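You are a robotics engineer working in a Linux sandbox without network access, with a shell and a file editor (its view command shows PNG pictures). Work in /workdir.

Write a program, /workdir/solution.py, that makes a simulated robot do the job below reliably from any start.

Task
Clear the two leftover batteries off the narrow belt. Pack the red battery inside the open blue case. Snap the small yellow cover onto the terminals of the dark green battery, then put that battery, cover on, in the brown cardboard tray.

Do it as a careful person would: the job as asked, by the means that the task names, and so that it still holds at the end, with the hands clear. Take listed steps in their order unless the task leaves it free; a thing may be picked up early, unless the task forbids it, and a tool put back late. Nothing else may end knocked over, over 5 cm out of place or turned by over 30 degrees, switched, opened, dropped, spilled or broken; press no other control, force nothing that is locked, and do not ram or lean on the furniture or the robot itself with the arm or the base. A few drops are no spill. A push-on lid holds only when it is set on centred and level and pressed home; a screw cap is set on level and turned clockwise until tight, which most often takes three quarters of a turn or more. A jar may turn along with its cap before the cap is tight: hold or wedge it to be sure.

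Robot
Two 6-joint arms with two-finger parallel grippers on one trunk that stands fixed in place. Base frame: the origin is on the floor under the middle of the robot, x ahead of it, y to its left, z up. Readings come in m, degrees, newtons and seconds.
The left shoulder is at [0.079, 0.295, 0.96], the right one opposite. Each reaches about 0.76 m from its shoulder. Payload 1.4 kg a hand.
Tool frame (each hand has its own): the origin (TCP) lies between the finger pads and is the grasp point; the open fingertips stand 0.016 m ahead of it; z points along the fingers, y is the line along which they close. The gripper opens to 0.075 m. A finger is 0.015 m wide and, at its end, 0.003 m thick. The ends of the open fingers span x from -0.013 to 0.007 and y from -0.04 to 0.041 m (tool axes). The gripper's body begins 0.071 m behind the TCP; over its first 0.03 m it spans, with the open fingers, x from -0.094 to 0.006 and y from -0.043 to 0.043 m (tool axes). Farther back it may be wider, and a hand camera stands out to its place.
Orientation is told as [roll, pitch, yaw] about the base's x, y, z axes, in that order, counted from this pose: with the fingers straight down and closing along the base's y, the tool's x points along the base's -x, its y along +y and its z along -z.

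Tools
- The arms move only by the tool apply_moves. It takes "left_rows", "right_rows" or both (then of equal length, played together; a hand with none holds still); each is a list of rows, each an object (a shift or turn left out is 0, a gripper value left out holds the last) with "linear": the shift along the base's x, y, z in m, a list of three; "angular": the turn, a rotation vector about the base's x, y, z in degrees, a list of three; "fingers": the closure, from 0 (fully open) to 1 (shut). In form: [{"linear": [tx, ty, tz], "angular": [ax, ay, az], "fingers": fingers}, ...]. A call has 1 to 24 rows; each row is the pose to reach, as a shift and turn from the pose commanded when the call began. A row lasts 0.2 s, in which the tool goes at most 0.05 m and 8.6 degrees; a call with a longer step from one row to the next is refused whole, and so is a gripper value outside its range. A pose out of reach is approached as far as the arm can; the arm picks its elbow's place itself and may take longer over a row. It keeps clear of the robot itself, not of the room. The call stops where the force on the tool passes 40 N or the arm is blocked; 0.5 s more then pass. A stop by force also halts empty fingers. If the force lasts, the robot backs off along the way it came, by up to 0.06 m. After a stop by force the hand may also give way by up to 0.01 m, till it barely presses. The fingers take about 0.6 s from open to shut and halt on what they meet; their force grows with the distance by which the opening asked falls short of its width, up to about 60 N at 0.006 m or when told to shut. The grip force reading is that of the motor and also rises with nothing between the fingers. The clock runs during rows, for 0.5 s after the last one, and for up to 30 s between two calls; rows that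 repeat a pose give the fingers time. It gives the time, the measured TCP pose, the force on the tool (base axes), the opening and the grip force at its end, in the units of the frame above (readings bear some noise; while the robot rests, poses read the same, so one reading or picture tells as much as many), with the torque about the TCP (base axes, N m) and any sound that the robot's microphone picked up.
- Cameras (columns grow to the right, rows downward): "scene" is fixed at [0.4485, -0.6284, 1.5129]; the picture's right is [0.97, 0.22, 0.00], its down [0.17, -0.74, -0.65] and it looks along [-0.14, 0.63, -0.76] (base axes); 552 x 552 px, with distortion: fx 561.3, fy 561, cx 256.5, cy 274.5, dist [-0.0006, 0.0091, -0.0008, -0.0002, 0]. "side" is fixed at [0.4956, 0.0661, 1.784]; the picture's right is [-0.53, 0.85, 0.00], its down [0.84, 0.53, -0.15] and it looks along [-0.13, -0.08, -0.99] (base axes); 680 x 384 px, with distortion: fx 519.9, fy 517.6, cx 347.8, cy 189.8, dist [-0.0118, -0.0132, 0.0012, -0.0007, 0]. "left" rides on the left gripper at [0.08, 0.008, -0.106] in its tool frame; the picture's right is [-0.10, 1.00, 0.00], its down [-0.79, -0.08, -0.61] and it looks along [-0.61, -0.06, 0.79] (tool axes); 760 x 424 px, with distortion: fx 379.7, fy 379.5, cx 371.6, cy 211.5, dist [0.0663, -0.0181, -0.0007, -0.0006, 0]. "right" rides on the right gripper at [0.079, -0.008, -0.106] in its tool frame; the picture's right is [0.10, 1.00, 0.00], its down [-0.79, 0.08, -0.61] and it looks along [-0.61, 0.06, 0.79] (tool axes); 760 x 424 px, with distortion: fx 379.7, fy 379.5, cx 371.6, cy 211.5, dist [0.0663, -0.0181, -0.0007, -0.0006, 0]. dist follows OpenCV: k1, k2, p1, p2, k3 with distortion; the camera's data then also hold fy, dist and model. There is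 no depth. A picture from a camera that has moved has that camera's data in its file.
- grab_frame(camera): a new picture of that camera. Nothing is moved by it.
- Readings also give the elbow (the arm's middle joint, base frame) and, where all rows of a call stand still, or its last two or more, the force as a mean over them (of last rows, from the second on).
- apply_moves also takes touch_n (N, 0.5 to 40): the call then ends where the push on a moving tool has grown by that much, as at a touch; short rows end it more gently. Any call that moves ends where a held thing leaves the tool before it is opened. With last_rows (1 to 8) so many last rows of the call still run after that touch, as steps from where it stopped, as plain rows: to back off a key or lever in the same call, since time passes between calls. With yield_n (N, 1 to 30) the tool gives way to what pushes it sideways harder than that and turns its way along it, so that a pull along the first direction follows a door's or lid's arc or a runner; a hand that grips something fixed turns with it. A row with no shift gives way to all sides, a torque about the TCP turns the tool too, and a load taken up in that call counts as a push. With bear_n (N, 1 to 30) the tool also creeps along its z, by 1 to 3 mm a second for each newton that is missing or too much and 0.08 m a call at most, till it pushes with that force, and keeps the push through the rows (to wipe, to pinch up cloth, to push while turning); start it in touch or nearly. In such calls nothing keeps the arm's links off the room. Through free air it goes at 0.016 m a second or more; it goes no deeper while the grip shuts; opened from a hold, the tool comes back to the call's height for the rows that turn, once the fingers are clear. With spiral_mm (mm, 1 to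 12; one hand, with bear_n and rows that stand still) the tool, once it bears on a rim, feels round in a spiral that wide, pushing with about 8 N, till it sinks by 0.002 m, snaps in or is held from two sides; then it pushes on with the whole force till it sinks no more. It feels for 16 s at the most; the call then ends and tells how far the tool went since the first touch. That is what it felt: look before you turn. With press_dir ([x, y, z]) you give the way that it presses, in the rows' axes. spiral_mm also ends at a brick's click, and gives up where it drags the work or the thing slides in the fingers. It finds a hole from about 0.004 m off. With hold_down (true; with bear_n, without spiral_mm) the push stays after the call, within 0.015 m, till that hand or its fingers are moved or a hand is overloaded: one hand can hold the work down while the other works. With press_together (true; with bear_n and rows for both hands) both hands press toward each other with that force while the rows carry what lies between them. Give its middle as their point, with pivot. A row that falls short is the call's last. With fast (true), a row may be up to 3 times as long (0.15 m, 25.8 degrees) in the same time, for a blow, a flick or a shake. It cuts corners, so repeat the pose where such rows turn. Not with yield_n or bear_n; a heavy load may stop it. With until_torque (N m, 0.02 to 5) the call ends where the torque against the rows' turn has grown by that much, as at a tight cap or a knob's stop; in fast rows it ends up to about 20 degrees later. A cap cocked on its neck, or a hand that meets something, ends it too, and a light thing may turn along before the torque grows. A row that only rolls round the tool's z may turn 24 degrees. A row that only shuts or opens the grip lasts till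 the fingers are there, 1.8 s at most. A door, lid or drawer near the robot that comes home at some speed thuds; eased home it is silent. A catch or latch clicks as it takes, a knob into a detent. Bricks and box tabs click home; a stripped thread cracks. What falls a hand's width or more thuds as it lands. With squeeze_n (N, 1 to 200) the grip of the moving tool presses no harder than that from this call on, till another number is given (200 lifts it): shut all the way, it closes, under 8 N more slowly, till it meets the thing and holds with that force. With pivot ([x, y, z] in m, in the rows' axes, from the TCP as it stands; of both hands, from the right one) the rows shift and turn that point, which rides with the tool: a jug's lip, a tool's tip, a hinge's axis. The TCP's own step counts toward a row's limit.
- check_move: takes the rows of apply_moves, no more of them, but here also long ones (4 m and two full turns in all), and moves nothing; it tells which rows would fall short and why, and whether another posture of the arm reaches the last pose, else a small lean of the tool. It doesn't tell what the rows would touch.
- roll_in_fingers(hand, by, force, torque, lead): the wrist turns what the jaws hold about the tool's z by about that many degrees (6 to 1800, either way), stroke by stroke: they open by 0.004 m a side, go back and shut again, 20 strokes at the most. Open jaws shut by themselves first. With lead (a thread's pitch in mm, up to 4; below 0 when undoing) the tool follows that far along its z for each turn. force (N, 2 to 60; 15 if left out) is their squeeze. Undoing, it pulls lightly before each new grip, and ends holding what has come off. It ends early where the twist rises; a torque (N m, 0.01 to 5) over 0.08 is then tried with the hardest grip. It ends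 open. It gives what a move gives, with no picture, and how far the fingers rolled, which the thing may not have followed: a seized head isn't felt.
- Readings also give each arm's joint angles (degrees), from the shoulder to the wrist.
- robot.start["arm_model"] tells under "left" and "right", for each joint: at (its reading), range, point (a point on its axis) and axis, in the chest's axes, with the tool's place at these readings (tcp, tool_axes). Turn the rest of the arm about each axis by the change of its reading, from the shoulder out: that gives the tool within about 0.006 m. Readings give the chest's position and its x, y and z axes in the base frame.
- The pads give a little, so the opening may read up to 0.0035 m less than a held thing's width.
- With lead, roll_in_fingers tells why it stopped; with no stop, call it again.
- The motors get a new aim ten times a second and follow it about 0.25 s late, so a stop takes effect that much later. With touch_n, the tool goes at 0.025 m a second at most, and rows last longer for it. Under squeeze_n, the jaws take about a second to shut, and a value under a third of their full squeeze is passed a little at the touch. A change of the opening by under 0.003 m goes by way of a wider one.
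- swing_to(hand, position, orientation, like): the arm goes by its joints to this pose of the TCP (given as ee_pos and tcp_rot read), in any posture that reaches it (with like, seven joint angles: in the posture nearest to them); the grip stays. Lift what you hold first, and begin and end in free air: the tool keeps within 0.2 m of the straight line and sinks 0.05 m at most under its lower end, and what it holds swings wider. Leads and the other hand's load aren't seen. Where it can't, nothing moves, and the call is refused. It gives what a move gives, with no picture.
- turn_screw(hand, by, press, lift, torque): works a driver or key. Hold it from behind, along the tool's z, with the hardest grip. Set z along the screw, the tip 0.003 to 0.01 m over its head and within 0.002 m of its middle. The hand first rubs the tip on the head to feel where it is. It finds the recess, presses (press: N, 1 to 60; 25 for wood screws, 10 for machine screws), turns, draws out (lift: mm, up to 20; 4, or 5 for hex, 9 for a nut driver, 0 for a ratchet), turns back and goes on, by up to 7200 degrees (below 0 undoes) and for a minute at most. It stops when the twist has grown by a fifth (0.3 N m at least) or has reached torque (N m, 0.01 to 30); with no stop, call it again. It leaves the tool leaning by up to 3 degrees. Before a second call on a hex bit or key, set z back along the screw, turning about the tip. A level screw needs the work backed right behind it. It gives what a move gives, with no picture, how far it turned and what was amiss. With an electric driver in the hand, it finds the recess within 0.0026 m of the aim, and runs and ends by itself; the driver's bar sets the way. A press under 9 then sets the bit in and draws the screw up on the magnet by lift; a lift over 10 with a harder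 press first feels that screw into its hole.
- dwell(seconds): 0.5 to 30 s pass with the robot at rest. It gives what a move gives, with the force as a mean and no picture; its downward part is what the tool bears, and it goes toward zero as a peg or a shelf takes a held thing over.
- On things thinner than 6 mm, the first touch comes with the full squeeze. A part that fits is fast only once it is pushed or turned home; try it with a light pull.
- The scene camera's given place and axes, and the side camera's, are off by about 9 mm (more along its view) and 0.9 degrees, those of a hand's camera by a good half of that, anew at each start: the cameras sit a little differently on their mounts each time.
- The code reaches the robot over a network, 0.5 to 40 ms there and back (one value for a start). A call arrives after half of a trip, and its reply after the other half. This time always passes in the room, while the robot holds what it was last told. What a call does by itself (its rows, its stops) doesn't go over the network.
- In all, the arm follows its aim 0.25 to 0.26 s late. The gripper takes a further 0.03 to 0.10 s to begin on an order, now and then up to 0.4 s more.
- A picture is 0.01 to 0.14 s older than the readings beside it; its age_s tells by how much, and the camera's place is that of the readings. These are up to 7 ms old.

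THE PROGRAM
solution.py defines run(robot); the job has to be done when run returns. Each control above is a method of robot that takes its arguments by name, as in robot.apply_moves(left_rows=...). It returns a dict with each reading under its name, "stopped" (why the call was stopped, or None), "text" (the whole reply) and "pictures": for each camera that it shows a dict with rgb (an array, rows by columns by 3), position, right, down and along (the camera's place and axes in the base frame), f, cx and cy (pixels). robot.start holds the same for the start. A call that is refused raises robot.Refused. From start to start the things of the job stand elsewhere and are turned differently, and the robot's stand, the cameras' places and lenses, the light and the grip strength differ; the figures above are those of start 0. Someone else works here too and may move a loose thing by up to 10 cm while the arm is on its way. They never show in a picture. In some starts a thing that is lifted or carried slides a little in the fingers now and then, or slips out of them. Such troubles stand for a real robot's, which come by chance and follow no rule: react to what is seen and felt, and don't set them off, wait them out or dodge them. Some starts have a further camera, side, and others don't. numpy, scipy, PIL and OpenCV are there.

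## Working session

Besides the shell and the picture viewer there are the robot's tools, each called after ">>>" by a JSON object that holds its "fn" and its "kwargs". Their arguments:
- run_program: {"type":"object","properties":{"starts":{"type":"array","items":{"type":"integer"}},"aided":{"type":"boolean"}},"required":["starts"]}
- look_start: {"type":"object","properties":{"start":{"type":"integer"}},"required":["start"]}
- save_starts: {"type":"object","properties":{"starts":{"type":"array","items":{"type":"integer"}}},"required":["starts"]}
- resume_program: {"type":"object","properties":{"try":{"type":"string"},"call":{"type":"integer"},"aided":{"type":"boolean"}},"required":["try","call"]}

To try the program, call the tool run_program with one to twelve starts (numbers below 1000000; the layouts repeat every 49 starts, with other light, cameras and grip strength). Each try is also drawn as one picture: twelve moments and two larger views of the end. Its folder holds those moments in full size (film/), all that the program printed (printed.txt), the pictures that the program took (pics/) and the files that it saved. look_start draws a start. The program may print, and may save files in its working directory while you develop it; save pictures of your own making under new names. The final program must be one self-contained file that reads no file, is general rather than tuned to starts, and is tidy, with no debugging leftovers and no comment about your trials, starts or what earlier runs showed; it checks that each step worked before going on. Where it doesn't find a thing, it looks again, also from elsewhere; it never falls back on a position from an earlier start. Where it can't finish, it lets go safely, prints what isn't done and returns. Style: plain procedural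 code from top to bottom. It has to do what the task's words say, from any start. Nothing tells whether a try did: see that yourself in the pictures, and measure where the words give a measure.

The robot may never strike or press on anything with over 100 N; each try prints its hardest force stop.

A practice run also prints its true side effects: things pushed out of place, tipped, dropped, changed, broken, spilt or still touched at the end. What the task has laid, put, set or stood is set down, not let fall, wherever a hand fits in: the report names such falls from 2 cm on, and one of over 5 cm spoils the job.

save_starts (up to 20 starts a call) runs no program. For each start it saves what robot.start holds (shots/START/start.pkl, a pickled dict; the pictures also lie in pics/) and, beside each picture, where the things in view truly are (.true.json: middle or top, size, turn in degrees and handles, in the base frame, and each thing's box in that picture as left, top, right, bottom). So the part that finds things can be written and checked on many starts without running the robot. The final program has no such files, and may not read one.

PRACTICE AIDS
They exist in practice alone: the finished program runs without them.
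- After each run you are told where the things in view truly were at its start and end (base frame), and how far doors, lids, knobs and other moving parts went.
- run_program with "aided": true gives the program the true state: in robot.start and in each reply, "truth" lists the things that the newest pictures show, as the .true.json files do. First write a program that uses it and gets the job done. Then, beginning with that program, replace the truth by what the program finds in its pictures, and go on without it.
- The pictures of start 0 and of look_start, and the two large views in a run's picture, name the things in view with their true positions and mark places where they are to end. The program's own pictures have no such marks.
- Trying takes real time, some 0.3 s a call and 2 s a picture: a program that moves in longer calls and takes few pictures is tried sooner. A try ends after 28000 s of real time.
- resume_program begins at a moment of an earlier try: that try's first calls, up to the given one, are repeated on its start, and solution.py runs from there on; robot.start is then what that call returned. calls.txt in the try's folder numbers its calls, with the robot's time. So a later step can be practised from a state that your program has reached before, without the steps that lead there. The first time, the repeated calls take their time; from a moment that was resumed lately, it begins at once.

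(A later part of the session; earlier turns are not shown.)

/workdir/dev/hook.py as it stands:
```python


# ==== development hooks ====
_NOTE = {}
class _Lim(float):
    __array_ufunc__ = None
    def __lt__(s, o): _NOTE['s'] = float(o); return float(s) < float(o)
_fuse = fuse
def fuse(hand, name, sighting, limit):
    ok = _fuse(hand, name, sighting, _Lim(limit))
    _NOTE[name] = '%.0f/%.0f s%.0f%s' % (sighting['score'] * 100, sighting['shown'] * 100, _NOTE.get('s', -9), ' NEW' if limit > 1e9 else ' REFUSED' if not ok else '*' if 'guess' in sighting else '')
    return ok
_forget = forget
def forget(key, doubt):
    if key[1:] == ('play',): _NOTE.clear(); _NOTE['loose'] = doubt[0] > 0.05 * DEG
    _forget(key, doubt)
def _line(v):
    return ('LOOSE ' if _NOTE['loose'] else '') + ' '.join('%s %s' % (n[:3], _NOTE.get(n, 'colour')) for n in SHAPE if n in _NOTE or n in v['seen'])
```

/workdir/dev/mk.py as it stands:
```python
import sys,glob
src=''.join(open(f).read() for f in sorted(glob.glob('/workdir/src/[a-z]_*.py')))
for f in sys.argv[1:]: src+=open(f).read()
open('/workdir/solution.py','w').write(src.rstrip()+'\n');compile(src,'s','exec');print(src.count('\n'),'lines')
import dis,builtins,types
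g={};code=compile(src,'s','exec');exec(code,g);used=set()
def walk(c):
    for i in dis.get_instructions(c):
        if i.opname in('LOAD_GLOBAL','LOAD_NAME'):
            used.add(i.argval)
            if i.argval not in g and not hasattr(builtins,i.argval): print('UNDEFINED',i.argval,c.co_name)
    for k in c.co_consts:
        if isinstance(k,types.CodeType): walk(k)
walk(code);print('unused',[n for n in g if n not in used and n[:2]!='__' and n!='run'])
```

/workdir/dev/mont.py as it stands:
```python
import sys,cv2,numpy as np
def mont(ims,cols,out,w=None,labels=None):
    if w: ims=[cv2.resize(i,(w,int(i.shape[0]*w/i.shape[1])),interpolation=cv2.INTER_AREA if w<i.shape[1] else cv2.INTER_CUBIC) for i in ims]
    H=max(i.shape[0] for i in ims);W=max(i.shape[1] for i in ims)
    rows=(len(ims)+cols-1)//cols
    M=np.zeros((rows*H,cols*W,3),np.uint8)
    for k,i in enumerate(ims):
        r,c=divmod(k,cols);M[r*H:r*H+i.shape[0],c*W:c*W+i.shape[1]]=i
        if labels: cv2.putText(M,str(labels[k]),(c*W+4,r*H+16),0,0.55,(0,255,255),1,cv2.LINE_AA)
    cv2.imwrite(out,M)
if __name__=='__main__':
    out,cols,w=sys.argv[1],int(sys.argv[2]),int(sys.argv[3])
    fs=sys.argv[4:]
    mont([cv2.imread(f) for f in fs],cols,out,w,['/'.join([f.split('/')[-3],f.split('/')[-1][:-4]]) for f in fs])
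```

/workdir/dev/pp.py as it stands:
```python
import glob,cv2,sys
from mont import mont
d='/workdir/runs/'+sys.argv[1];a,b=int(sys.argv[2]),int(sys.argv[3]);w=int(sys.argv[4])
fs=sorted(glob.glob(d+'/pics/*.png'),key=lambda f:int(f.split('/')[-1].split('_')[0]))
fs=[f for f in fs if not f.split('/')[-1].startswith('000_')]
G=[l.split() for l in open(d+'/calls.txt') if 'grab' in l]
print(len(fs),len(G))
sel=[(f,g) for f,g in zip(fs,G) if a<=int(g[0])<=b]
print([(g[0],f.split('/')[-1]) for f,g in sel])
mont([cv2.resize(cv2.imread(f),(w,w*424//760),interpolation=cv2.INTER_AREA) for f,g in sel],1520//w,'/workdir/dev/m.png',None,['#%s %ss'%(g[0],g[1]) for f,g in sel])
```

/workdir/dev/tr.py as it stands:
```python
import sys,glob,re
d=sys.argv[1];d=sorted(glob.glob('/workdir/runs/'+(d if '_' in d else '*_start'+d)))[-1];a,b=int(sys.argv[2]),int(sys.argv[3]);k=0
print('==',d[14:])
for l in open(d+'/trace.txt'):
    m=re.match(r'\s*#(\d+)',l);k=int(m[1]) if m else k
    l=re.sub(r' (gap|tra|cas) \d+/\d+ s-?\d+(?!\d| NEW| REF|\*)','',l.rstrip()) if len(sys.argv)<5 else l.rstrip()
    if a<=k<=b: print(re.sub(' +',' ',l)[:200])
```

View /workdir/dev/m.png

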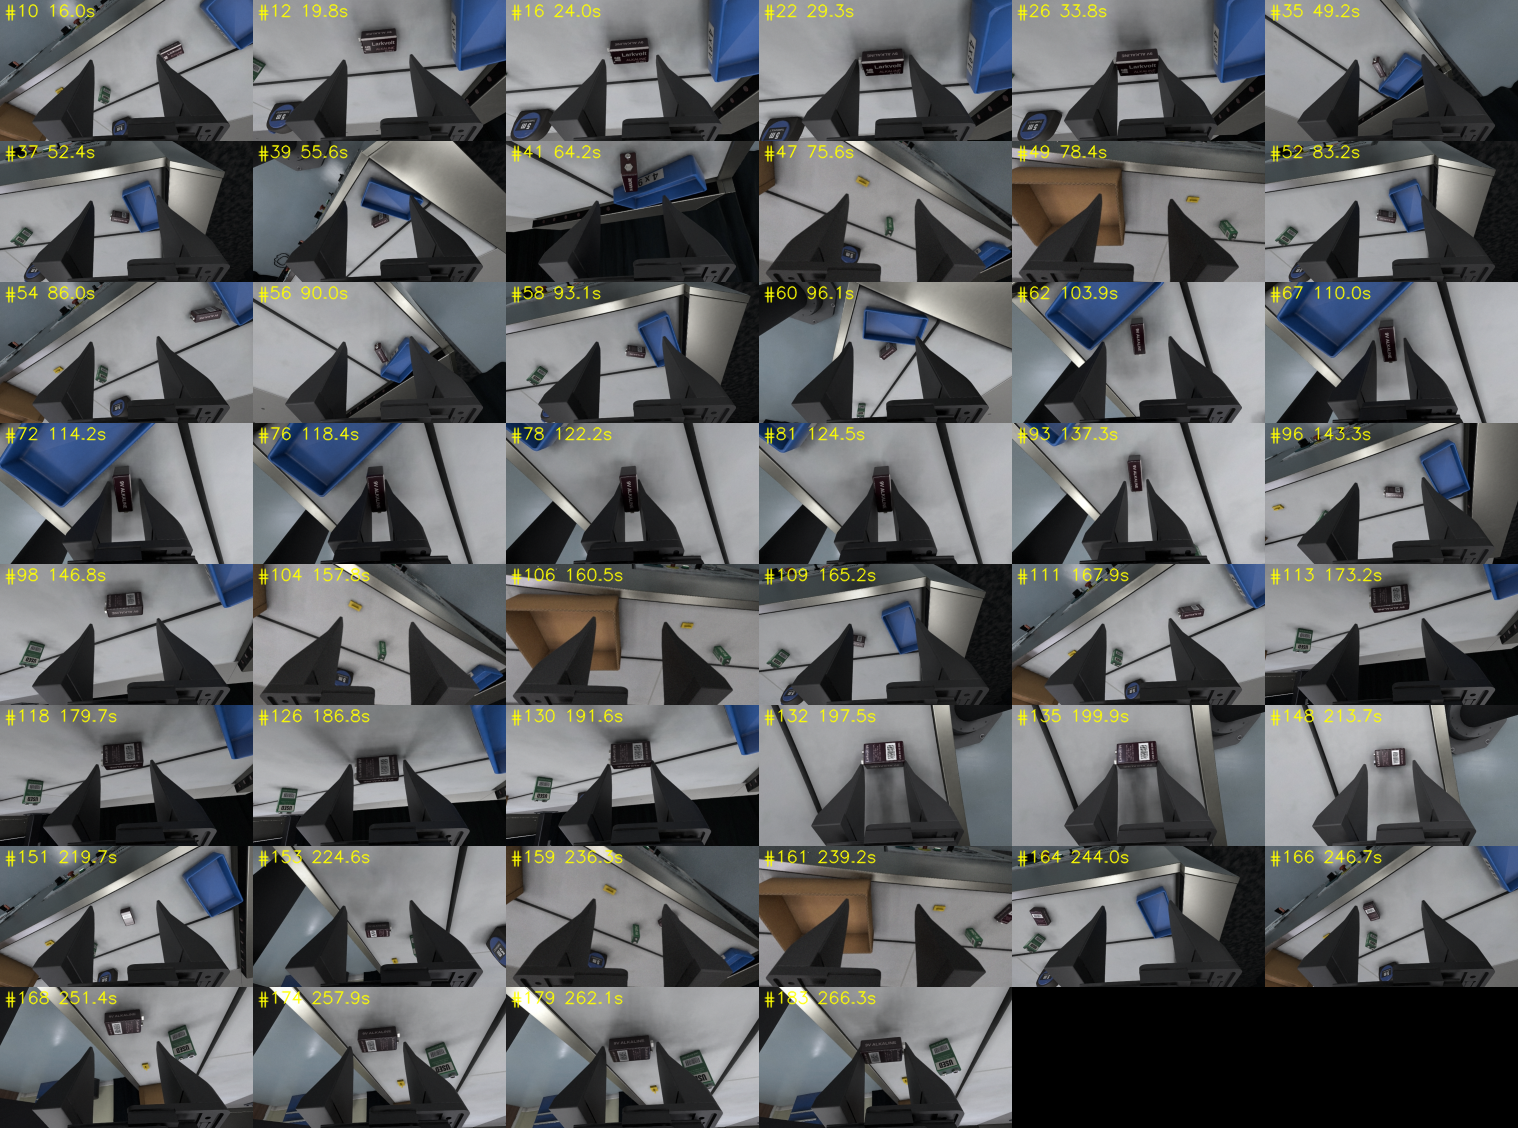

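>>> {"fn": "run_program", "kwargs": {"starts": [284036,56727,141839,832574,866277,825252,53472,395318,438770,167504,708489,684849]}}

```text
start 284036: the program ran to its end; ended at 224 s after 156 calls; force stops 0; side effects: none; picture: runs/066_start284036/film.png
truly, at the start (base frame, m): block battery middle [0.459, 0.051, 0.744], turned -149.0 degrees; blue battery case top [0.496, 0.358, 0.738], turned -165.0 degrees; used battery middle [0.422, 0.146, 0.759], turned 100.0 degrees; shipping tray top [0.447, -0.222, 0.74], turned 99.0 degrees; terminal cover middle [0.42, -0.05, 0.741], turned -90.0 degrees; battery case middle [0.496, 0.358, 0.748], turned -165.0 degrees; shipping tray middle [0.447, -0.222, 0.771], turned 99.0 degrees; tape measure middle [0.566, 0.15, 0.768], turned -90.0 degrees
truly, at the end (base frame, m): block battery middle [0.495, 0.358, 0.748], turned -75.0 degrees; blue battery case top [0.496, 0.358, 0.738], turned -165.0 degrees; used battery middle [0.448, -0.222, 0.764], turned 2.0 degrees; shipping tray top [0.447, -0.222, 0.74], turned 99.0 degrees; terminal cover middle [0.448, -0.222, 0.791], turned -177.0 degrees; shipping tray middle [0.447, -0.222, 0.771], turned 99.0 degrees; battery case middle [0.496, 0.358, 0.748], turned -165.0 degrees; tape measure middle [0.566, 0.15, 0.768], turned -90.0 degrees
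truly, parts that move: infeed start button slides from 0 (shut) to 3 (open) mm: -0 at the start, -0 to -0 on the way, -0 at the end; infeed mode selector turns from -35 (shut) to 35 (open) degrees: -35 at the start, -35 to -35 on the way, -35 at the end; infeed emergency stop slides from 0 (shut) to 6 (open) mm: 0 at the start, 0 to 0 on the way, 0 at the end; infeed main switch turns from 0 (shut) to 90 (open) degrees: 90 at the start, 90 to 90 on the way, 90 at the end
Setback: no hand gets at the red battery
Setback: no hand gets at the red battery
Setback: no hand gets at the red battery

start 56727: the program ran to its end; ended at 167 s after 128 calls; force stops 0; side effects: none; picture: runs/066_start56727/film.png
truly, at the start (base frame, m): block battery middle [0.431, 0.112, 0.744], turned 4.0 degrees; blue battery case top [0.488, 0.378, 0.739], turned -157.0 degrees; used battery middle [0.513, -0.035, 0.759], turned -173.0 degrees; shipping tray top [0.498, -0.341, 0.74], turned -178.0 degrees; terminal cover middle [0.47, -0.05, 0.741], turned -90.0 degrees; shipping tray middle [0.498, -0.341, 0.771], turned -178.0 degrees; battery case middle [0.488, 0.378, 0.749], turned -157.0 degrees
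truly, at the end (base frame, m): block battery middle [0.483, 0.377, 0.748], turned -72.0 degrees; blue battery case top [0.488, 0.378, 0.738], turned -157.0 degrees; used battery middle [0.497, -0.338, 0.764], turned 104.0 degrees; shipping tray top [0.498, -0.341, 0.74], turned -178.0 degrees; terminal cover middle [0.497, -0.338, 0.791], turned 104.0 degrees; shipping tray middle [0.498, -0.341, 0.771], turned -178.0 degrees; battery case middle [0.488, 0.378, 0.748], turned -157.0 degrees
truly, parts that move: infeed mode selector turns from -35 (shut) to 35 (open) degrees: -35 at the start, -35 to -35 on the way, -35 at the end; infeed start button slides from 0 (shut) to 3 (open) mm: -0 at the start, -0 to -0 on the way, -0 at the end; infeed emergency stop slides from 0 (shut) to 6 (open) mm: 0 at the start, 0 to 0 on the way, 0 at the end; infeed main switch turns from 0 (shut) to 90 (open) degrees: 90 at the start, 90 to 90 on the way, 90 at the end

start 141839: the program ran to its end; ended at 195 s after 153 calls; force stops 0; side effects: none; picture: runs/066_start141839/film.png
truly, at the start (base frame, m): block battery middle [0.478, 0.031, 0.744], turned 129.0 degrees; blue battery case top [0.494, 0.276, 0.738], turned -4.0 degrees; used battery middle [0.522, -0.059, 0.759], turned -87.0 degrees; shipping tray top [0.525, -0.399, 0.739], turned 86.0 degrees; terminal cover middle [0.47, -0.15, 0.741], turned -90.0 degrees; battery case middle [0.494, 0.276, 0.748], turned -4.0 degrees; shipping tray middle [0.525, -0.399, 0.77], turned 86.0 degrees
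truly, at the end (base frame, m): block battery middle [0.49, 0.276, 0.748], turned -95.0 degrees; blue battery case top [0.494, 0.276, 0.738], turned -4.0 degrees; used battery middle [0.525, -0.4, 0.763], turned -107.0 degrees; shipping tray top [0.525, -0.399, 0.739], turned 86.0 degrees; terminal cover middle [0.525, -0.4, 0.791], turned 70.0 degrees; shipping tray middle [0.525, -0.399, 0.77], turned 86.0 degrees; battery case middle [0.494, 0.276, 0.748], turned -4.0 degrees
truly, parts that move: infeed mode selector turns from -35 (shut) to 35 (open) degrees: -35 at the start, -35 to -35 on the way, -35 at the end; infeed start button slides from 0 (shut) to 3 (open) mm: -0 at the start, -0 to -0 on the way, -0 at the end; infeed emergency stop slides from 0 (shut) to 6 (open) mm: 0 at the start, 0 to 0 on the way, 0 at the end
Setback: stopped in row 5 (left hand): the held thing left the tool; the commanded pose is now the measured one

start 832574: the program ran to its end; ended at 177 s after 130 calls; force stops 0; side effects: none; picture: runs/066_start832574/film.png
truly, at the start (base frame, m): block battery middle [0.513, 0.087, 0.744], turned -153.0 degrees; blue battery case top [0.563, 0.351, 0.738], turned -56.0 degrees; used battery middle [0.48, 0.16, 0.76], turned 81.0 degrees; shipping tray top [0.566, -0.311, 0.74], turned 169.0 degrees; terminal cover middle [0.52, -0.05, 0.741], turned -90.0 degrees; shipping tray middle [0.566, -0.311, 0.771], turned 169.0 degrees; battery case middle [0.563, 0.351, 0.748], turned -56.0 degrees
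truly, at the end (base frame, m): block battery middle [0.561, 0.352, 0.748], turned -145.0 degrees; blue battery case top [0.563, 0.351, 0.738], turned -56.0 degrees; used battery middle [0.564, -0.31, 0.764], turned -14.0 degrees; shipping tray top [0.566, -0.311, 0.74], turned 169.0 degrees; terminal cover middle [0.564, -0.31, 0.791], turned 170.0 degrees; battery case middle [0.563, 0.351, 0.748], turned -56.0 degrees; shipping tray middle [0.566, -0.311, 0.771], turned 169.0 degrees
truly, parts that move: infeed start button slides from 0 (shut) to 3 (open) mm: -0 at the start, -0 to -0 on the way, -0 at the end; infeed mode selector turns from -35 (shut) to 35 (open) degrees: -35 at the start, -35 to -35 on the way, -35 at the end; infeed emergency stop slides from 0 (shut) to 6 (open) mm: 0 at the start, 0 to 0 on the way, 0 at the end; infeed main switch turns from 0 (shut) to 90 (open) degrees: 90 at the start, 90 to 90 on the way, 90 at the end

start 866277: the program ran to its end; ended at 280 s after 209 calls; force stops 0; side effects: none; picture: runs/066_start866277/film.png
truly, at the start (base frame, m): block battery middle [0.544, 0.048, 0.744], turned -88.0 degrees; blue battery case top [0.552, 0.323, 0.738], turned 116.0 degrees; used battery middle [0.524, 0.107, 0.759], turned 172.0 degrees; shipping tray top [0.501, -0.309, 0.74], turned 114.0 degrees; terminal cover middle [0.47, -0.1, 0.741], turned -90.0 degrees; battery case middle [0.552, 0.323, 0.748], turned 116.0 degrees; tape measure middle [0.624, 0.1, 0.768], turned -90.0 degrees; shipping tray middle [0.501, -0.309, 0.771], turned 114.0 degrees
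truly, at the end (base frame, m): block battery middle [0.553, 0.322, 0.748], turned 23.0 degrees; blue battery case top [0.552, 0.323, 0.738], turned 116.0 degrees; used battery middle [0.5, -0.309, 0.764], turned 115.0 degrees; shipping tray top [0.501, -0.309, 0.74], turned 114.0 degrees; terminal cover middle [0.5, -0.309, 0.791], turned -65.0 degrees; shipping tray middle [0.501, -0.309, 0.771], turned 114.0 degrees; battery case middle [0.552, 0.323, 0.748], turned 116.0 degrees
truly, parts that move: infeed start button slides from 0 (shut) to 3 (open) mm: -0 at the start, -0 to -0 on the way, -0 at the end; infeed mode selector turns from -35 (shut) to 35 (open) degrees: -35 at the start, -35 to -35 on the way, -35 at the end; infeed emergency stop slides from 0 (shut) to 6 (open) mm: 0 at the start, 0 to 0 on the way, 0 at the end; infeed main switch turns from 0 (shut) to 90 (open) degrees: 90 at the start, 90 to 90 on the way, 90 at the end
Setback: the red battery is not where it was
Setback: the red battery is not where it was

start 825252: the program ran to its end; ended at 429 s after 306 calls; force stops 0; side effects: none; picture: runs/066_start825252/film.png
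truly, at the start (base frame, m): block battery middle [0.616, 0.137, 0.744], turned 79.0 degrees; blue battery case top [0.511, 0.299, 0.738], turned 95.0 degrees; used battery middle [0.483, -0.08, 0.759], turned 92.0 degrees; shipping tray top [0.545, -0.269, 0.74], turned 108.0 degrees; terminal cover middle [0.52, -0.1, 0.741], turned -90.0 degrees; shipping tray middle [0.545, -0.269, 0.771], turned 108.0 degrees; battery case middle [0.511, 0.299, 0.748], turned 95.0 degrees
truly, at the end (base frame, m): block battery middle [0.512, 0.284, 0.748], turned 16.0 degrees; blue battery case top [0.511, 0.299, 0.738], turned 95.0 degrees; used battery middle [0.546, -0.271, 0.764], turned -163.0 degrees; shipping tray top [0.545, -0.269, 0.74], turned 108.0 degrees; battery case middle [0.511, 0.299, 0.748], turned 95.0 degrees; terminal cover middle [0.546, -0.271, 0.791], turned -163.0 degrees; shipping tray middle [0.545, -0.269, 0.771], turned 108.0 degrees
truly, parts that move: infeed mode selector turns from -35 (shut) to 35 (open) degrees: -35 at the start, -35 to -35 on the way, -35 at the end; infeed start button slides from 0 (shut) to 3 (open) mm: -0 at the start, -0 to -0 on the way, -0 at the end; infeed emergency stop slides from 0 (shut) to 6 (open) mm: 0 at the start, 0 to 0 on the way, 0 at the end; infeed main switch turns from 0 (shut) to 90 (open) degrees: 90 at the start, 90 to 90 on the way, 90 at the end
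Setback: the right hand reaches no place for the cover

start 53472: the program ran to its end; ended at 246 s after 174 calls; force stops 0; side effects: none; picture: runs/066_start53472/film.png
truly, at the start (base frame, m): block battery middle [0.552, 0.094, 0.744], turned 80.0 degrees; blue battery case top [0.529, 0.286, 0.739], turned 141.0 degrees; used battery middle [0.587, 0.026, 0.759], turned 169.0 degrees; shipping tray top [0.556, -0.324, 0.74], turned -59.0 degrees; terminal cover middle [0.52, -0.1, 0.741], turned -90.0 degrees; shipping tray middle [0.556, -0.324, 0.771], turned -59.0 degrees; battery case middle [0.529, 0.286, 0.749], turned 141.0 degrees
truly, at the end (base frame, m): block battery middle [0.532, 0.286, 0.748], turned 53.0 degrees; blue battery case top [0.529, 0.286, 0.739], turned 141.0 degrees; used battery middle [0.541, -0.299, 0.764], turned -151.0 degrees; shipping tray top [0.556, -0.324, 0.74], turned -59.0 degrees; terminal cover middle [0.542, -0.299, 0.791], turned -150.0 degrees; battery case middle [0.529, 0.286, 0.749], turned 141.0 degrees; shipping tray middle [0.556, -0.324, 0.771], turned -59.0 degrees
truly, parts that move: infeed mode selector turns from -35 (shut) to 35 (open) degrees: -35 at the start, -35 to -35 on the way, -35 at the end; infeed start button slides from 0 (shut) to 3 (open) mm: -0 at the start, -0 to -0 on the way, -0 at the end; infeed emergency stop slides from 0 (shut) to 6 (open) mm: 0 at the start, 0 to 0 on the way, 0 at the end; infeed main switch turns from 0 (shut) to 90 (open) degrees: 90 at the start, 90 to 90 on the way, 90 at the end
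Setback: no hand gets at the red battery
Setback: no hand gets at the red battery
Setback: the red battery is not where it was

start 395318: the program ran to its end; ended at 215 s after 169 calls; force stops 0; side effects: none; picture: runs/066_start395318/film.png
truly, at the start (base frame, m): block battery middle [0.594, 0.113, 0.744], turned -120.0 degrees; blue battery case top [0.546, 0.237, 0.738], turned 67.0 degrees; used battery middle [0.527, 0.024, 0.759], turned -43.0 degrees; shipping tray top [0.544, -0.272, 0.74], turned -89.0 degrees; terminal cover middle [0.52, -0.1, 0.741], turned -90.0 degrees; shipping tray middle [0.544, -0.272, 0.771], turned -89.0 degrees; battery case middle [0.546, 0.237, 0.748], turned 67.0 degrees
truly, at the end (base frame, m): block battery middle [0.539, 0.223, 0.748], turned -120.0 degrees; blue battery case top [0.546, 0.237, 0.738], turned 67.0 degrees; used battery middle [0.543, -0.273, 0.764], turned 3.0 degrees; shipping tray top [0.544, -0.272, 0.74], turned -89.0 degrees; terminal cover middle [0.544, -0.273, 0.791], turned -178.0 degrees; shipping tray middle [0.544, -0.272, 0.771], turned -89.0 degrees; battery case middle [0.546, 0.237, 0.748], turned 67.0 degrees
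truly, parts that move: infeed mode selector turns from -35 (shut) to 35 (open) degrees: -35 at the start, -35 to -35 on the way, -35 at the end; infeed start button slides from 0 (shut) to 3 (open) mm: -0 at the start, -0 to -0 on the way, -0 at the end; infeed emergency stop slides from 0 (shut) to 6 (open) mm: 0 at the start, 0 to 0 on the way, 0 at the end; infeed main switch turns from 0 (shut) to 90 (open) degrees: 90 at the start, 90 to 90 on the way, 90 at the end
Setback: the red battery is not where it was

start 438770: the program ran to its end; ended at 232 s after 175 calls; force stops 0; side effects: none; picture: runs/066_start438770/film.png
truly, at the start (base frame, m): block battery middle [0.46, 0.071, 0.744], turned -62.0 degrees; blue battery case top [0.46, 0.249, 0.739], turned -68.0 degrees; used battery middle [0.509, -0.004, 0.759], turned 137.0 degrees; shipping tray top [0.53, -0.327, 0.739], turned -87.0 degrees; terminal cover middle [0.47, -0.1, 0.741], turned -90.0 degrees; battery case middle [0.46, 0.249, 0.749], turned -68.0 degrees; shipping tray middle [0.53, -0.327, 0.77], turned -87.0 degrees
truly, at the end (base frame, m): block battery middle [0.459, 0.248, 0.748], turned 25.0 degrees; blue battery case top [0.46, 0.249, 0.739], turned -68.0 degrees; used battery middle [0.53, -0.329, 0.763], turned -171.0 degrees; shipping tray top [0.53, -0.327, 0.739], turned -87.0 degrees; terminal cover middle [0.53, -0.329, 0.791], turned 10.0 degrees; battery case middle [0.46, 0.249, 0.749], turned -68.0 degrees; shipping tray middle [0.53, -0.327, 0.77], turned -87.0 degrees
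truly, parts that move: infeed mode selector turns from -35 (shut) to 35 (open) degrees: -35 at the start, -35 to -35 on the way, -35 at the end; infeed start button slides from 0 (shut) to 3 (open) mm: -0 at the start, -0 to -0 on the way, -0 at the end; infeed emergency stop slides from 0 (shut) to 6 (open) mm: 0 at the start, 0 to 0 on the way, 0 at the end
Setback: the red battery is not where it was

start 167504: the program ran to its end; ended at 207 s after 155 calls; force stops 0; side effects: none; picture: runs/066_start167504/film.png
truly, at the start (base frame, m): block battery middle [0.418, 0.189, 0.744], turned 69.0 degrees; blue battery case top [0.438, 0.357, 0.739], turned 27.0 degrees; used battery middle [0.447, 0.056, 0.759], turned -56.0 degrees; shipping tray top [0.462, -0.228, 0.739], turned -91.0 degrees; terminal cover middle [0.42, -0.05, 0.741], turned -90.0 degrees; battery case middle [0.438, 0.357, 0.749], turned 27.0 degrees; shipping tray middle [0.462, -0.228, 0.77], turned -91.0 degrees
truly, at the end (base frame, m): block battery middle [0.435, 0.357, 0.748], turned -61.0 degrees; blue battery case top [0.438, 0.357, 0.738], turned 27.0 degrees; used battery middle [0.461, -0.228, 0.763], turned -89.0 degrees; shipping tray top [0.462, -0.228, 0.739], turned -91.0 degrees; terminal cover middle [0.461, -0.228, 0.791], turned -87.0 degrees; battery case middle [0.438, 0.357, 0.748], turned 27.0 degrees; shipping tray middle [0.462, -0.228, 0.77], turned -91.0 degrees
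truly, parts that move: infeed mode selector turns from -35 (shut) to 35 (open) degrees: -35 at the start, -35 to -35 on the way, -35 at the end; infeed start button slides from 0 (shut) to 3 (open) mm: -0 at the start, -0 to -0 on the way, -0 at the end; infeed emergency stop slides from 0 (shut) to 6 (open) mm: 0 at the start, 0 to 0 on the way, 0 at the end
Setback: the red battery is not where it was

start 708489: the program ran to its end; ended at 170 s after 130 calls; force stops 0; side effects: none; picture: runs/066_start708489/film.png
truly, at the start (base frame, m): block battery middle [0.483, 0.108, 0.744], turned 94.0 degrees; blue battery case top [0.503, 0.231, 0.738], turned 73.0 degrees; used battery middle [0.532, -0.007, 0.759], turned -30.0 degrees; shipping tray top [0.508, -0.272, 0.74], turned 107.0 degrees; terminal cover middle [0.47, -0.1, 0.741], turned -90.0 degrees; battery case middle [0.503, 0.231, 0.748], turned 73.0 degrees; shipping tray middle [0.508, -0.272, 0.771], turned 107.0 degrees
truly, at the end (base frame, m): block battery middle [0.507, 0.238, 0.748], turned 165.0 degrees; blue battery case top [0.503, 0.231, 0.738], turned 73.0 degrees; used battery middle [0.504, -0.274, 0.764], turned 19.0 degrees; shipping tray top [0.508, -0.272, 0.74], turned 107.0 degrees; terminal cover middle [0.504, -0.274, 0.791], turned 18.0 degrees; shipping tray middle [0.508, -0.272, 0.771], turned 107.0 degrees; battery case middle [0.503, 0.231, 0.748], turned 73.0 degrees
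truly, parts that move: infeed mode selector turns from -35 (shut) to 35 (open) degrees: -35 at the start, -35 to -35 on the way, -35 at the end; infeed start button slides from 0 (shut) to 3 (open) mm: -0 at the start, -0 to -0 on the way, -0 at the end; infeed emergency stop slides from 0 (shut) to 6 (open) mm: 0 at the start, 0 to 0 on the way, 0 at the end; infeed main switch turns from 0 (shut) to 90 (open) degrees: 90 at the start, 90 to 90 on the way, 90 at the end

start 684849: the program ran to its end; ended at 181 s after 136 calls; force stops 0; side effects: none; picture: runs/066_start684849/film.png
truly, at the start (base frame, m): block battery middle [0.571, 0.167, 0.744], turned -56.0 degrees; blue battery case top [0.552, 0.349, 0.738], turned 171.0 degrees; used battery middle [0.502, -0.092, 0.759], turned -80.0 degrees; shipping tray top [0.543, -0.297, 0.74], turned -80.0 degrees; terminal cover middle [0.52, -0.05, 0.741], turned -90.0 degrees; battery case middle [0.552, 0.349, 0.748], turned 171.0 degrees; shipping tray middle [0.543, -0.297, 0.771], turned -80.0 degrees
truly, at the end (base frame, m): block battery middle [0.554, 0.347, 0.748], turned 75.0 degrees; blue battery case top [0.552, 0.349, 0.738], turned 171.0 degrees; used battery middle [0.542, -0.297, 0.764], turned 180.0 degrees; shipping tray top [0.543, -0.297, 0.74], turned -80.0 degrees; terminal cover middle [0.542, -0.297, 0.791], turned -180.0 degrees; shipping tray middle [0.543, -0.297, 0.771], turned -80.0 degrees; battery case middle [0.552, 0.349, 0.748], turned 171.0 degrees
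truly, parts that move: infeed mode selector turns from -35 (shut) to 35 (open) degrees: -35 at the start, -35 to -35 on the way, -35 at the end; infeed start button slides from 0 (shut) to 3 (open) mm: -0 at the start, -0 to -0 on the way, -0 at the end; infeed emergency stop slides from 0 (shut) to 6 (open) mm: 0 at the start, 0 to 0 on the way, 0 at the end; infeed main switch turns from 0 (shut) to 90 (open) degrees: 90 at the start, 90 to 90 on the way, 90 at the end
```

```bash
cd /workdir/dev; python3 mk.py hook.py foot.py; python3 pp.py 066_start284036 0 30 304 | cut -c1-60; cp m.png m1.png; python3 pp.py 066_start53472 0 30 304 | cut -c1-60; python3 -c "
import cv2,numpy as np
a,b=cv2.imread('m1.png'),cv2.imread('m.png');cv2.imwrite('m.png',np.vstack([a[:338],b[:338]]))"
```

```text
1648 lines
unused ['_N']
35 35
[('3', '004_right.png'), ('5', '006_right.png'), ('8', '010_
38 38
[('3', '004_right.png'), ('5', '006_right.png'), ('8', '010_
```

View /workdir/dev/m.png

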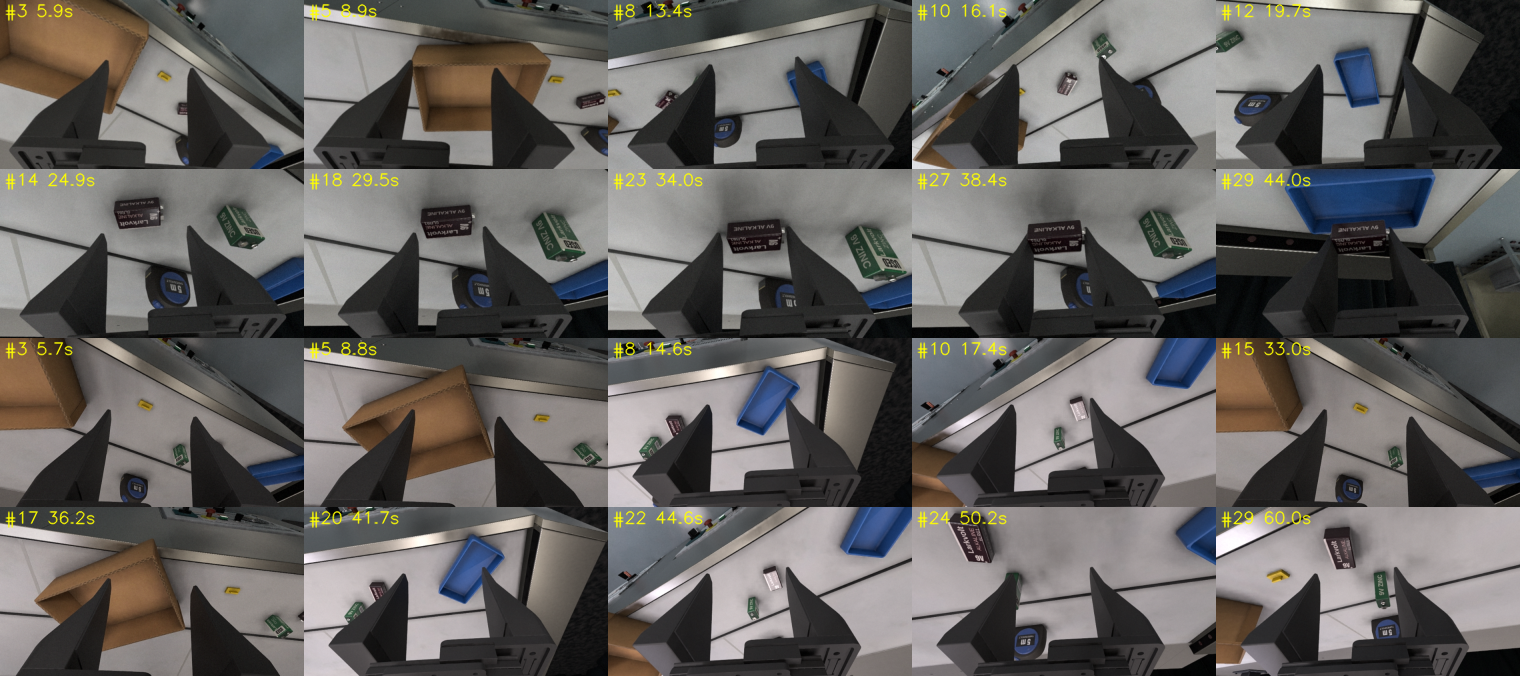

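>>> {"fn": "run_program", "kwargs": {"starts": [284036,53472,825252], "aided": true}}

```text
start 284036: the program ran to its end; ended at 217 s after 152 calls; force stops 0; side effects: none; picture: runs/067_start284036/film.png
truly, at the start (base frame, m): block battery middle [0.459, 0.051, 0.744], turned -149.0 degrees; blue battery case top [0.496, 0.358, 0.738], turned -165.0 degrees; used battery middle [0.422, 0.146, 0.759], turned 100.0 degrees; shipping tray top [0.447, -0.222, 0.74], turned 99.0 degrees; terminal cover middle [0.42, -0.05, 0.741], turned -90.0 degrees; battery case middle [0.496, 0.358, 0.748], turned -165.0 degrees; shipping tray middle [0.447, -0.222, 0.771], turned 99.0 degrees; tape measure middle [0.566, 0.15, 0.768], turned -90.0 degrees
truly, at the end (base frame, m): block battery middle [0.497, 0.359, 0.748], turned 106.0 degrees; blue battery case top [0.496, 0.358, 0.738], turned -165.0 degrees; used battery middle [0.444, -0.221, 0.764], turned 0.0 degrees; shipping tray top [0.447, -0.222, 0.74], turned 99.0 degrees; terminal cover middle [0.444, -0.221, 0.791], turned -179.0 degrees; shipping tray middle [0.447, -0.222, 0.771], turned 99.0 degrees; battery case middle [0.496, 0.358, 0.748], turned -165.0 degrees; tape measure middle [0.566, 0.15, 0.768], turned -90.0 degrees
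truly, parts that move: infeed start button slides from 0 (shut) to 3 (open) mm: -0 at the start, -0 to -0 on the way, -0 at the end; infeed mode selector turns from -35 (shut) to 35 (open) degrees: -35 at the start, -35 to -35 on the way, -35 at the end; infeed emergency stop slides from 0 (shut) to 6 (open) mm: 0 at the start, 0 to 0 on the way, 0 at the end; infeed main switch turns from 0 (shut) to 90 (open) degrees: 90 at the start, 90 to 90 on the way, 90 at the end
#129 Setback: no hand gets at the red battery
#132 Setback: no hand gets at the red battery
#133 Setback: no hand gets at the red battery
#10 survey:0 #46 red:2 #95 cap:1 #129 green:1 #145 survey:1 | calls 152 pics 34 cpu 40

start 53472: the program ran to its end; ended at 418 s after 312 calls; force stops 0; side effects: none; picture: runs/067_start53472/film.png
truly, at the start (base frame, m): block battery middle [0.552, 0.094, 0.744], turned 80.0 degrees; blue battery case top [0.529, 0.286, 0.739], turned 141.0 degrees; used battery middle [0.587, 0.026, 0.759], turned 169.0 degrees; shipping tray top [0.556, -0.324, 0.74], turned -59.0 degrees; terminal cover middle [0.52, -0.1, 0.741], turned -90.0 degrees; shipping tray middle [0.556, -0.324, 0.771], turned -59.0 degrees; battery case middle [0.529, 0.286, 0.749], turned 141.0 degrees
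truly, at the end (base frame, m): block battery middle [0.529, 0.288, 0.748], turned 58.0 degrees; blue battery case top [0.529, 0.287, 0.739], turned 141.0 degrees; used battery middle [0.542, -0.298, 0.764], turned -149.0 degrees; shipping tray top [0.556, -0.324, 0.74], turned -59.0 degrees; terminal cover middle [0.542, -0.298, 0.791], turned -149.0 degrees; battery case middle [0.529, 0.287, 0.749], turned 141.0 degrees; shipping tray middle [0.556, -0.324, 0.771], turned -59.0 degrees
truly, parts that move: infeed mode selector turns from -35 (shut) to 35 (open) degrees: -35 at the start, -35 to -35 on the way, -35 at the end; infeed start button slides from 0 (shut) to 3 (open) mm: -0 at the start, -0 to -0 on the way, -0 at the end; infeed emergency stop slides from 0 (shut) to 6 (open) mm: 0 at the start, 0 to 0 on the way, 0 at the end; infeed main switch turns from 0 (shut) to 90 (open) degrees: 90 at the start, 90 to 90 on the way, 90 at the end
#25 Setback: stopped in row 9 (left hand): the held thing left the tool; the commanded pose is now the measured one
#117 Setback: stopped in row 12 (left hand): the held thing left the tool; the commanded pose is now the measured one
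#10 survey:0 #133 survey:0 #200 red:2 #226 cap:2 #283 cap:1 #311 green:0 | calls 312 pics 71 cpu 66

start 825252: the program ran to its end; ended at 459 s after 325 calls; force stops 0; side effects: none; picture: runs/067_start825252/film.png
truly, at the start (base frame, m): block battery middle [0.616, 0.137, 0.744], turned 79.0 degrees; blue battery case top [0.511, 0.299, 0.738], turned 95.0 degrees; used battery middle [0.483, -0.08, 0.759], turned 92.0 degrees; shipping tray top [0.545, -0.269, 0.74], turned 108.0 degrees; terminal cover middle [0.52, -0.1, 0.741], turned -90.0 degrees; shipping tray middle [0.545, -0.269, 0.771], turned 108.0 degrees; battery case middle [0.511, 0.299, 0.748], turned 95.0 degrees
truly, at the end (base frame, m): block battery middle [0.513, 0.282, 0.748], turned 6.0 degrees; blue battery case top [0.511, 0.299, 0.738], turned 95.0 degrees; used battery middle [0.543, -0.271, 0.764], turned -163.0 degrees; shipping tray top [0.545, -0.269, 0.74], turned 108.0 degrees; terminal cover middle [0.543, -0.271, 0.791], turned -162.0 degrees; battery case middle [0.511, 0.299, 0.748], turned 95.0 degrees; shipping tray middle [0.545, -0.269, 0.771], turned 108.0 degrees
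truly, parts that move: infeed mode selector turns from -35 (shut) to 35 (open) degrees: -35 at the start, -35 to -35 on the way, -35 at the end; infeed start button slides from 0 (shut) to 3 (open) mm: -0 at the start, -0 to -0 on the way, -0 at the end; infeed emergency stop slides from 0 (shut) to 6 (open) mm: 0 at the start, 0 to 0 on the way, 0 at the end; infeed main switch turns from 0 (shut) to 90 (open) degrees: 90 at the start, 90 to 90 on the way, 90 at the end
#100 Setback: the right hand reaches no place for the cover
#10 survey:0 #47 red:2 #211 cap:2 #258 cap:1 #291 green:1 #324 green:0 | calls 325 pics 82 cpu 77
```

```bash
cd /workdir/dev; python3 pp.py 066_start284036 29 72 380 | cut -c1-400
```

```text
35 35
[('29', '036_left.png'), ('32', '039_left.png'), ('43', '052_left.png'), ('46', '056_left.png'), ('50', '061_left.png'), ('54', '065_left.png'), ('66', '080_left.png'), ('68', '082_left.png'), ('72', '087_left.png')]
```

View /workdir/dev/m.png

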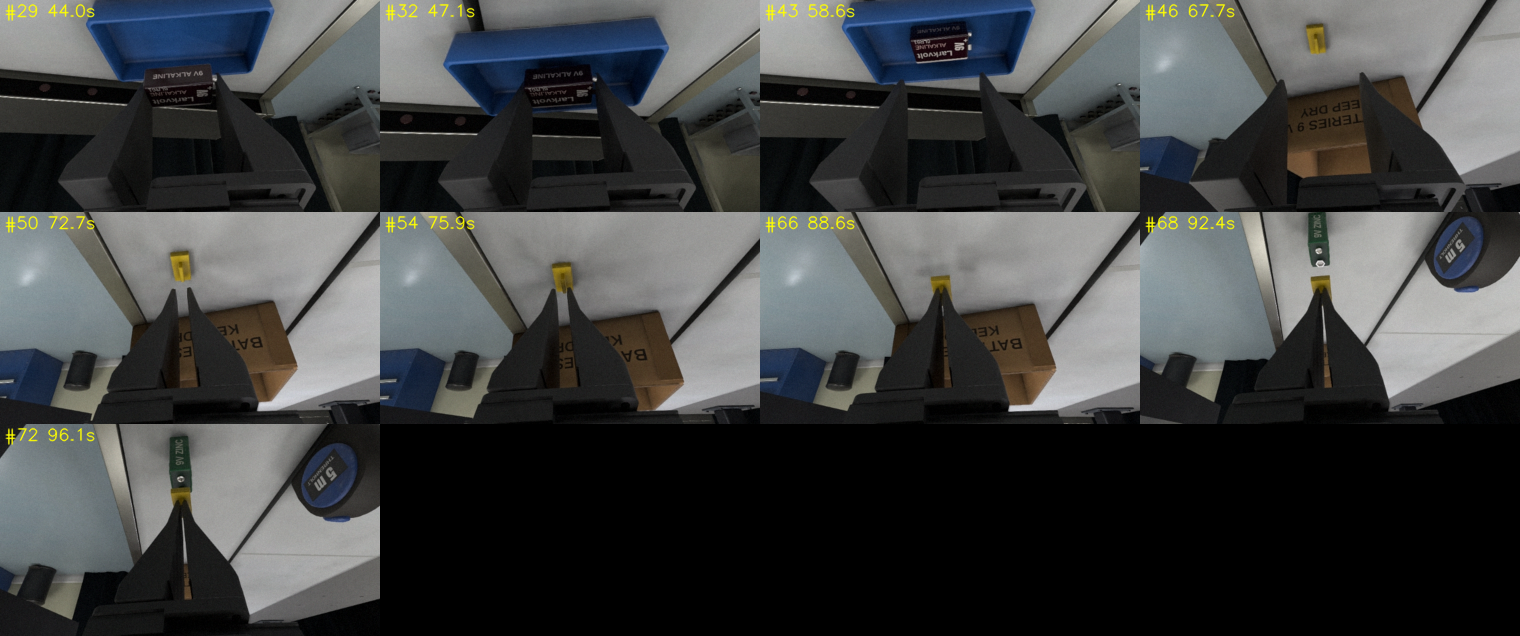

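```bash
cd /workdir/dev; python3 tr.py 067_start284036 108 152 all; python3 tr.py 067_start825252 47 215 | grep -v 'lower_to'; cat v.py
```

```text
== 067_start284036
#108 grasp -> opening 16.6
 #110 r [-0.2 0.1 -0.1] gap 83/21 s0 gre 94/49 s1 cov colour red colour
#110 best_goal -> (0.455 -0.224 0.774 h4 t35)
 #113 r [2.4 3.7 2.4] tra 93/39 s7 gre 89/50 s0 cov colour
#113 best_goal -> (0.453 -0.224 0.774 h-1 t35)
#116 lower_to -> [ 0.5 -0.4 1.3] tilt 0.7 lag 0.4 Fz 1.7
 #117 r [0.7 0.5 0.2] LOOSE tra 84/29 s0 gre colour cov colour
#119 lower_to -> [0.1 0.2 0.6] tilt 0.3 lag 0.4 Fz 1.5
#125 touch_down -> [-0.1 0.7 -1. ] tilt 0.2 lag 1.3 Fz 5.6
 #129 r [ 0.2 -0.3 0. ] tra 92/35 s0 gre 85/67 s0 cov colour
#129 deliver -> green left 1
#129 best_grip -> red inf left w26 (0.508 0.355 0.757 h-164 t-35)
#129 best_grip -> red inf left w26 (0.508 0.355 0.757 h-164 t-35)
#129 best_grip -> red inf left w26 (0.505 0.360 0.761 h-172 t-35)
Setback: no hand gets at the red battery
#132 best_grip -> red inf left w26 (0.508 0.355 0.757 h-164 t-35)
#132 best_grip -> red inf left w26 (0.508 0.355 0.757 h-164 t-35)
#132 best_grip -> red inf left w26 (0.505 0.360 0.761 h-172 t-35)
Setback: no hand gets at the red battery
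#133 best_grip -> red inf left w26 (0.508 0.355 0.757 h-164 t-35)
#133 best_grip -> red inf left w26 (0.508 0.355 0.757 h-164 t-35)
#133 best_grip -> red inf left w26 (0.505 0.360 0.761 h-172 t-35)
Setback: no hand gets at the red battery
 #137 r [2.2 0.9 3.6] tra 65/50 s-0 NEW gap 100/24 s-0 NEW cov colour
 #139 r [-0.4 1.2 -5.3] LOOSE tra 85/85 s0 NEW gap 80/25 s0 gre 73/80 s0 NEW cov colour
 #143 l [ 1.7 -3.3 0.6] cas 96/59 s0 NEW gap 94/39 s0
 #145 l [ 1.9 5. -0.4] tra 87/27 s0 gap 98/50 s0
#145 survey -> upsets 1
 #147 l [-0.6 0.5 1.6] cas 92/92 s2 gap 85/24 s1 red 75/100 s0 NEW
 #149 l [ 1.9 -1.9 -1. ] cas 93/100 s3 gap 91/28 s0 red 88/100 s1
 #151 l [-0.6 -2.6 -0.1] cas 76/92 s1 gap 67/33 s0 red colour
== 067_start825252
 #47 l [ 0.3 0.3 -0.3] gre colour red 52/93 s0
#47 deliver -> red left 2
#47 best_grip -> cover 5.9 right w3 (0.519 -0.099 0.757 h90 t15)
 #50 r [-2.3 -0.4 -0.5] gre 87/66 s5 cov 91/100 s1
#50 best_grip -> cover 5.0 right w3 (0.518 -0.101 0.757 h90 t15)
 #54 r [-0.2 0.1 0.1] cov 94/100 s3
 #57 r [ 0.3 -0.3 0.4] cov 70/69 s1
#67 touch_down -> [-1.1 -0.8 1.3] tilt 0.4 lag 1.6 Fz 4.4
#69 grasp -> opening 1.8
 #71 r [-0.4 0.2 -0.4] cov 93/58 s1
#71 best_goal -> (0.482 -0.082 0.804 h91 t15)
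 #73 r [0.2 0.1 0.1] cov 88/58 s1
 #75 r [-1. 0.3 -0.2] cov 93/58 s1 red 66/35 s0
 #77 r [-0.3 0.6 0.4] cov 88/59 s1
 #79 r [-0. -0.2 -0.1] cov 88/57 s1
 #81 r [-0.8 -2.3 -3. ] cov 66/57 s6
 #83 r [-0.3 1.1 -0.1] cov 91/57 s2 red 78/24 s0
 #85 r [ 0.3 -0.2 -0.1] cov 93/59 s1 red 81/31 s0
 #87 r [-0.4 0.3 -0. ] cov 91/60 s0 red colour
 #89 r [ 0.4 0.2 -0. ] cov 92/60 s1
 #91 r [ 0.2 -0.4 -0. ] cov 92/57 s1
 #94 r [ 1. -0.8 -0.2] cov 87/59 s1 red 87/67 s1
 #96 r [-0.5 -0. 0. ] cov 88/59 s0 red 80/63 s0
 #98 r [0. 0.2 0.3] cov 90/59 s0 red colour
 #100 r [ 0. 0.2 -0.1] gre 50/100 s1 NEW cov 93/57 s0 red colour
Setback: the right hand reaches no place for the cover
 #102 r [-0.4 0.1 -0.1] gre 64/100 s2 cov 93/57 s0 red colour
#102 best_goal -> (0.491 -0.002 0.761 h41 t15)
 #104 r [ 0.2 -1.1 -0.4] gre colour cov 90/59 s0 red 41/36 s0
#104 best_goal -> (0.490 -0.002 0.761 h41 t15)
 #107 r [-0.1 0.2 0.1] gre colour cov 91/59 s0 red colour
#116 touch_down -> [-0.4 -0. -2.3] tilt 0.5 lag 1.6 Fz 4.3
 #120 r [ 0.4 0.7 -0.3] gre 43/55 s7 cov 91/100 s4 red 55/58 s0
#120 best_grip -> green inf left w25 (0.508 -0.072 0.754 h175 t-35)
#120 best_grip -> green 13.8 right w25 (0.510 -0.072 0.756 h-5 t15)
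#120 best_grip -> green 13.8 right w25 (0.510 -0.072 0.756 h-5 t15)
 #122 r [-0.3 0.1 0.1] gre 50/100 s1 cov 94/100 s5
#122 best_grip -> green 12.9 right w25 (0.510 -0.072 0.756 h-5 t15)
 #127 r [-0.1 -0.1 -0. ] gre 47/100 s1 cov 95/100 s2
 #131 r [0. 0. 0.3] gre 41/100 s1 cov 94/100 s2
#133 grasp -> opening 25.5
 #135 r [-0.2 0. -0.5] LOOSE gre 89/66 s4 cov 95/100 s1
#135 best_goal -> (0.520 -0.096 0.756 h100 t30)
 #137 r [0.5 0.1 0.6] gre 68/21 s0
#137 best_goal -> (0.520 -0.096 0.756 h100 t30)
 #140 r [-0.2 0.2 -0.1] LOOSE
#146 touch_down -> [-1.3 -0.4 3. ] tilt 0.8 lag 1.4 Fz 4.6
 #150 r [0. 1.3 0.7] gre 44/77 s18 cov 79/100 s2
 #153 r [ 0. 0.1 -0.1] red 58/62 s0
 #155 r [-0. 0.2 0. ] cov 74/100 s0
 #157 r [ 0.1 -0.3 -0.3] cov 83/100 s1
 #161 l [-0.3 0.3 0.3] red 89/84 s0
 #163 l [-0.4 0. -0. ] red colour
 #165 l [-0.3 -0.8 0.9] cov 81/100 s5 red colour
 #168 r [-0.3 0.4 -0.2] cov 72/100 s0
 #170 r [ 0.2 -0.1 -0.3]
 #172 r [ 0.2 -0.1 -0.1] gre 66/78 s1 NEW
#172 best_grip -> green 6.8 left w25 (0.516 -0.081 0.754 h-80 t45)
#172 best_grip -> green 13.9 right w25 (0.518 -0.088 0.755 h100 t10)
#172 best_grip -> green 6.8 left w25 (0.516 -0.081 0.754 h-80 t45)
 #175 l [ 0.1 1.7 -3.5] gre 42/100 s3
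#175 best_grip -> green 6.4 left w25 (0.517 -0.082 0.755 h-83 t45)
 #182 l [-1. -0.6 0. ] gre colour
 #188 l [0.4 0. 0.4] gre colour cov colour
#190 grasp -> opening 25.5
 #192 l [-0.2 0.1 -0.2] LOOSE gre colour
#192 best_goal -> (0.563 0.171 0.766 h-125 t-40)
 #194 l [ 1.2 -0.1 0.6] gre 75/69 s0 red 82/96 s3*
#194 best_goal -> (0.564 0.172 0.766 h-125 t-40)
 #197 l [ 0.3 -0.4 -0.2] gre 48/69 s0 red 81/98 s3*
#204 touch_down -> [-0.2 0.1 0.2] tilt 0.6 lag 1.3 Fz 3.3
 #208 l [ 0.5 0.6 -0.4] gre 78/100 s4 red 58/100 s0
 #211 l [ 1.1 -1.1 1.3] gre 71/100 s0 NEW cov 82/100 s11 red 51/100 s1
#211 cap -> left 2
#211 best_grip -> cover 2.5 left w3 (0.489 -0.001 0.757 h41 t26)
 #213 l [-0.4 -0.8 -1.1] cov 94/100 s9 red colour
#213 best_grip -> cover 1.6 left w3 (0.489 -0.000 0.758 h41 t26)
# v.py RUN n1 n2 ... : overlays; c12/g12/r12 zooms
from lib import *
import os
if os.path.exists('/workdir/dev/m.png'): os.remove('/workdir/dev/m.png')
S=module();want=sys.argv[2:];ims={};N=dict(c='cover',g='green',r='red')
for k,c,p,rep,state in pictures(sys.argv[1]):
    ws=[w for w in want if w.lstrip('cgrt')==str(k)]
    if not ws or c not in S.HANDS: continue
    setstate(S,state);p=p();v=S.examine(c,p);print(k,c,line(v))
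    for w in ws:
        if w[0]=='t': ims[w]=overlay(S,v,p['rgb'],3)[240:690,900:1350]
        else: ims[w]=zoom(S,v,p['rgb'],N[w[0]],out=370) if w[0] in N else overlay(S,v,p['rgb'])
want=[w for w in want if ims.get(w) is not None]
mont([ims[w] for w in want],min(len(want),1520//ims[want[0]].shape[1]),'/workdir/dev/m.png',None,want)
```

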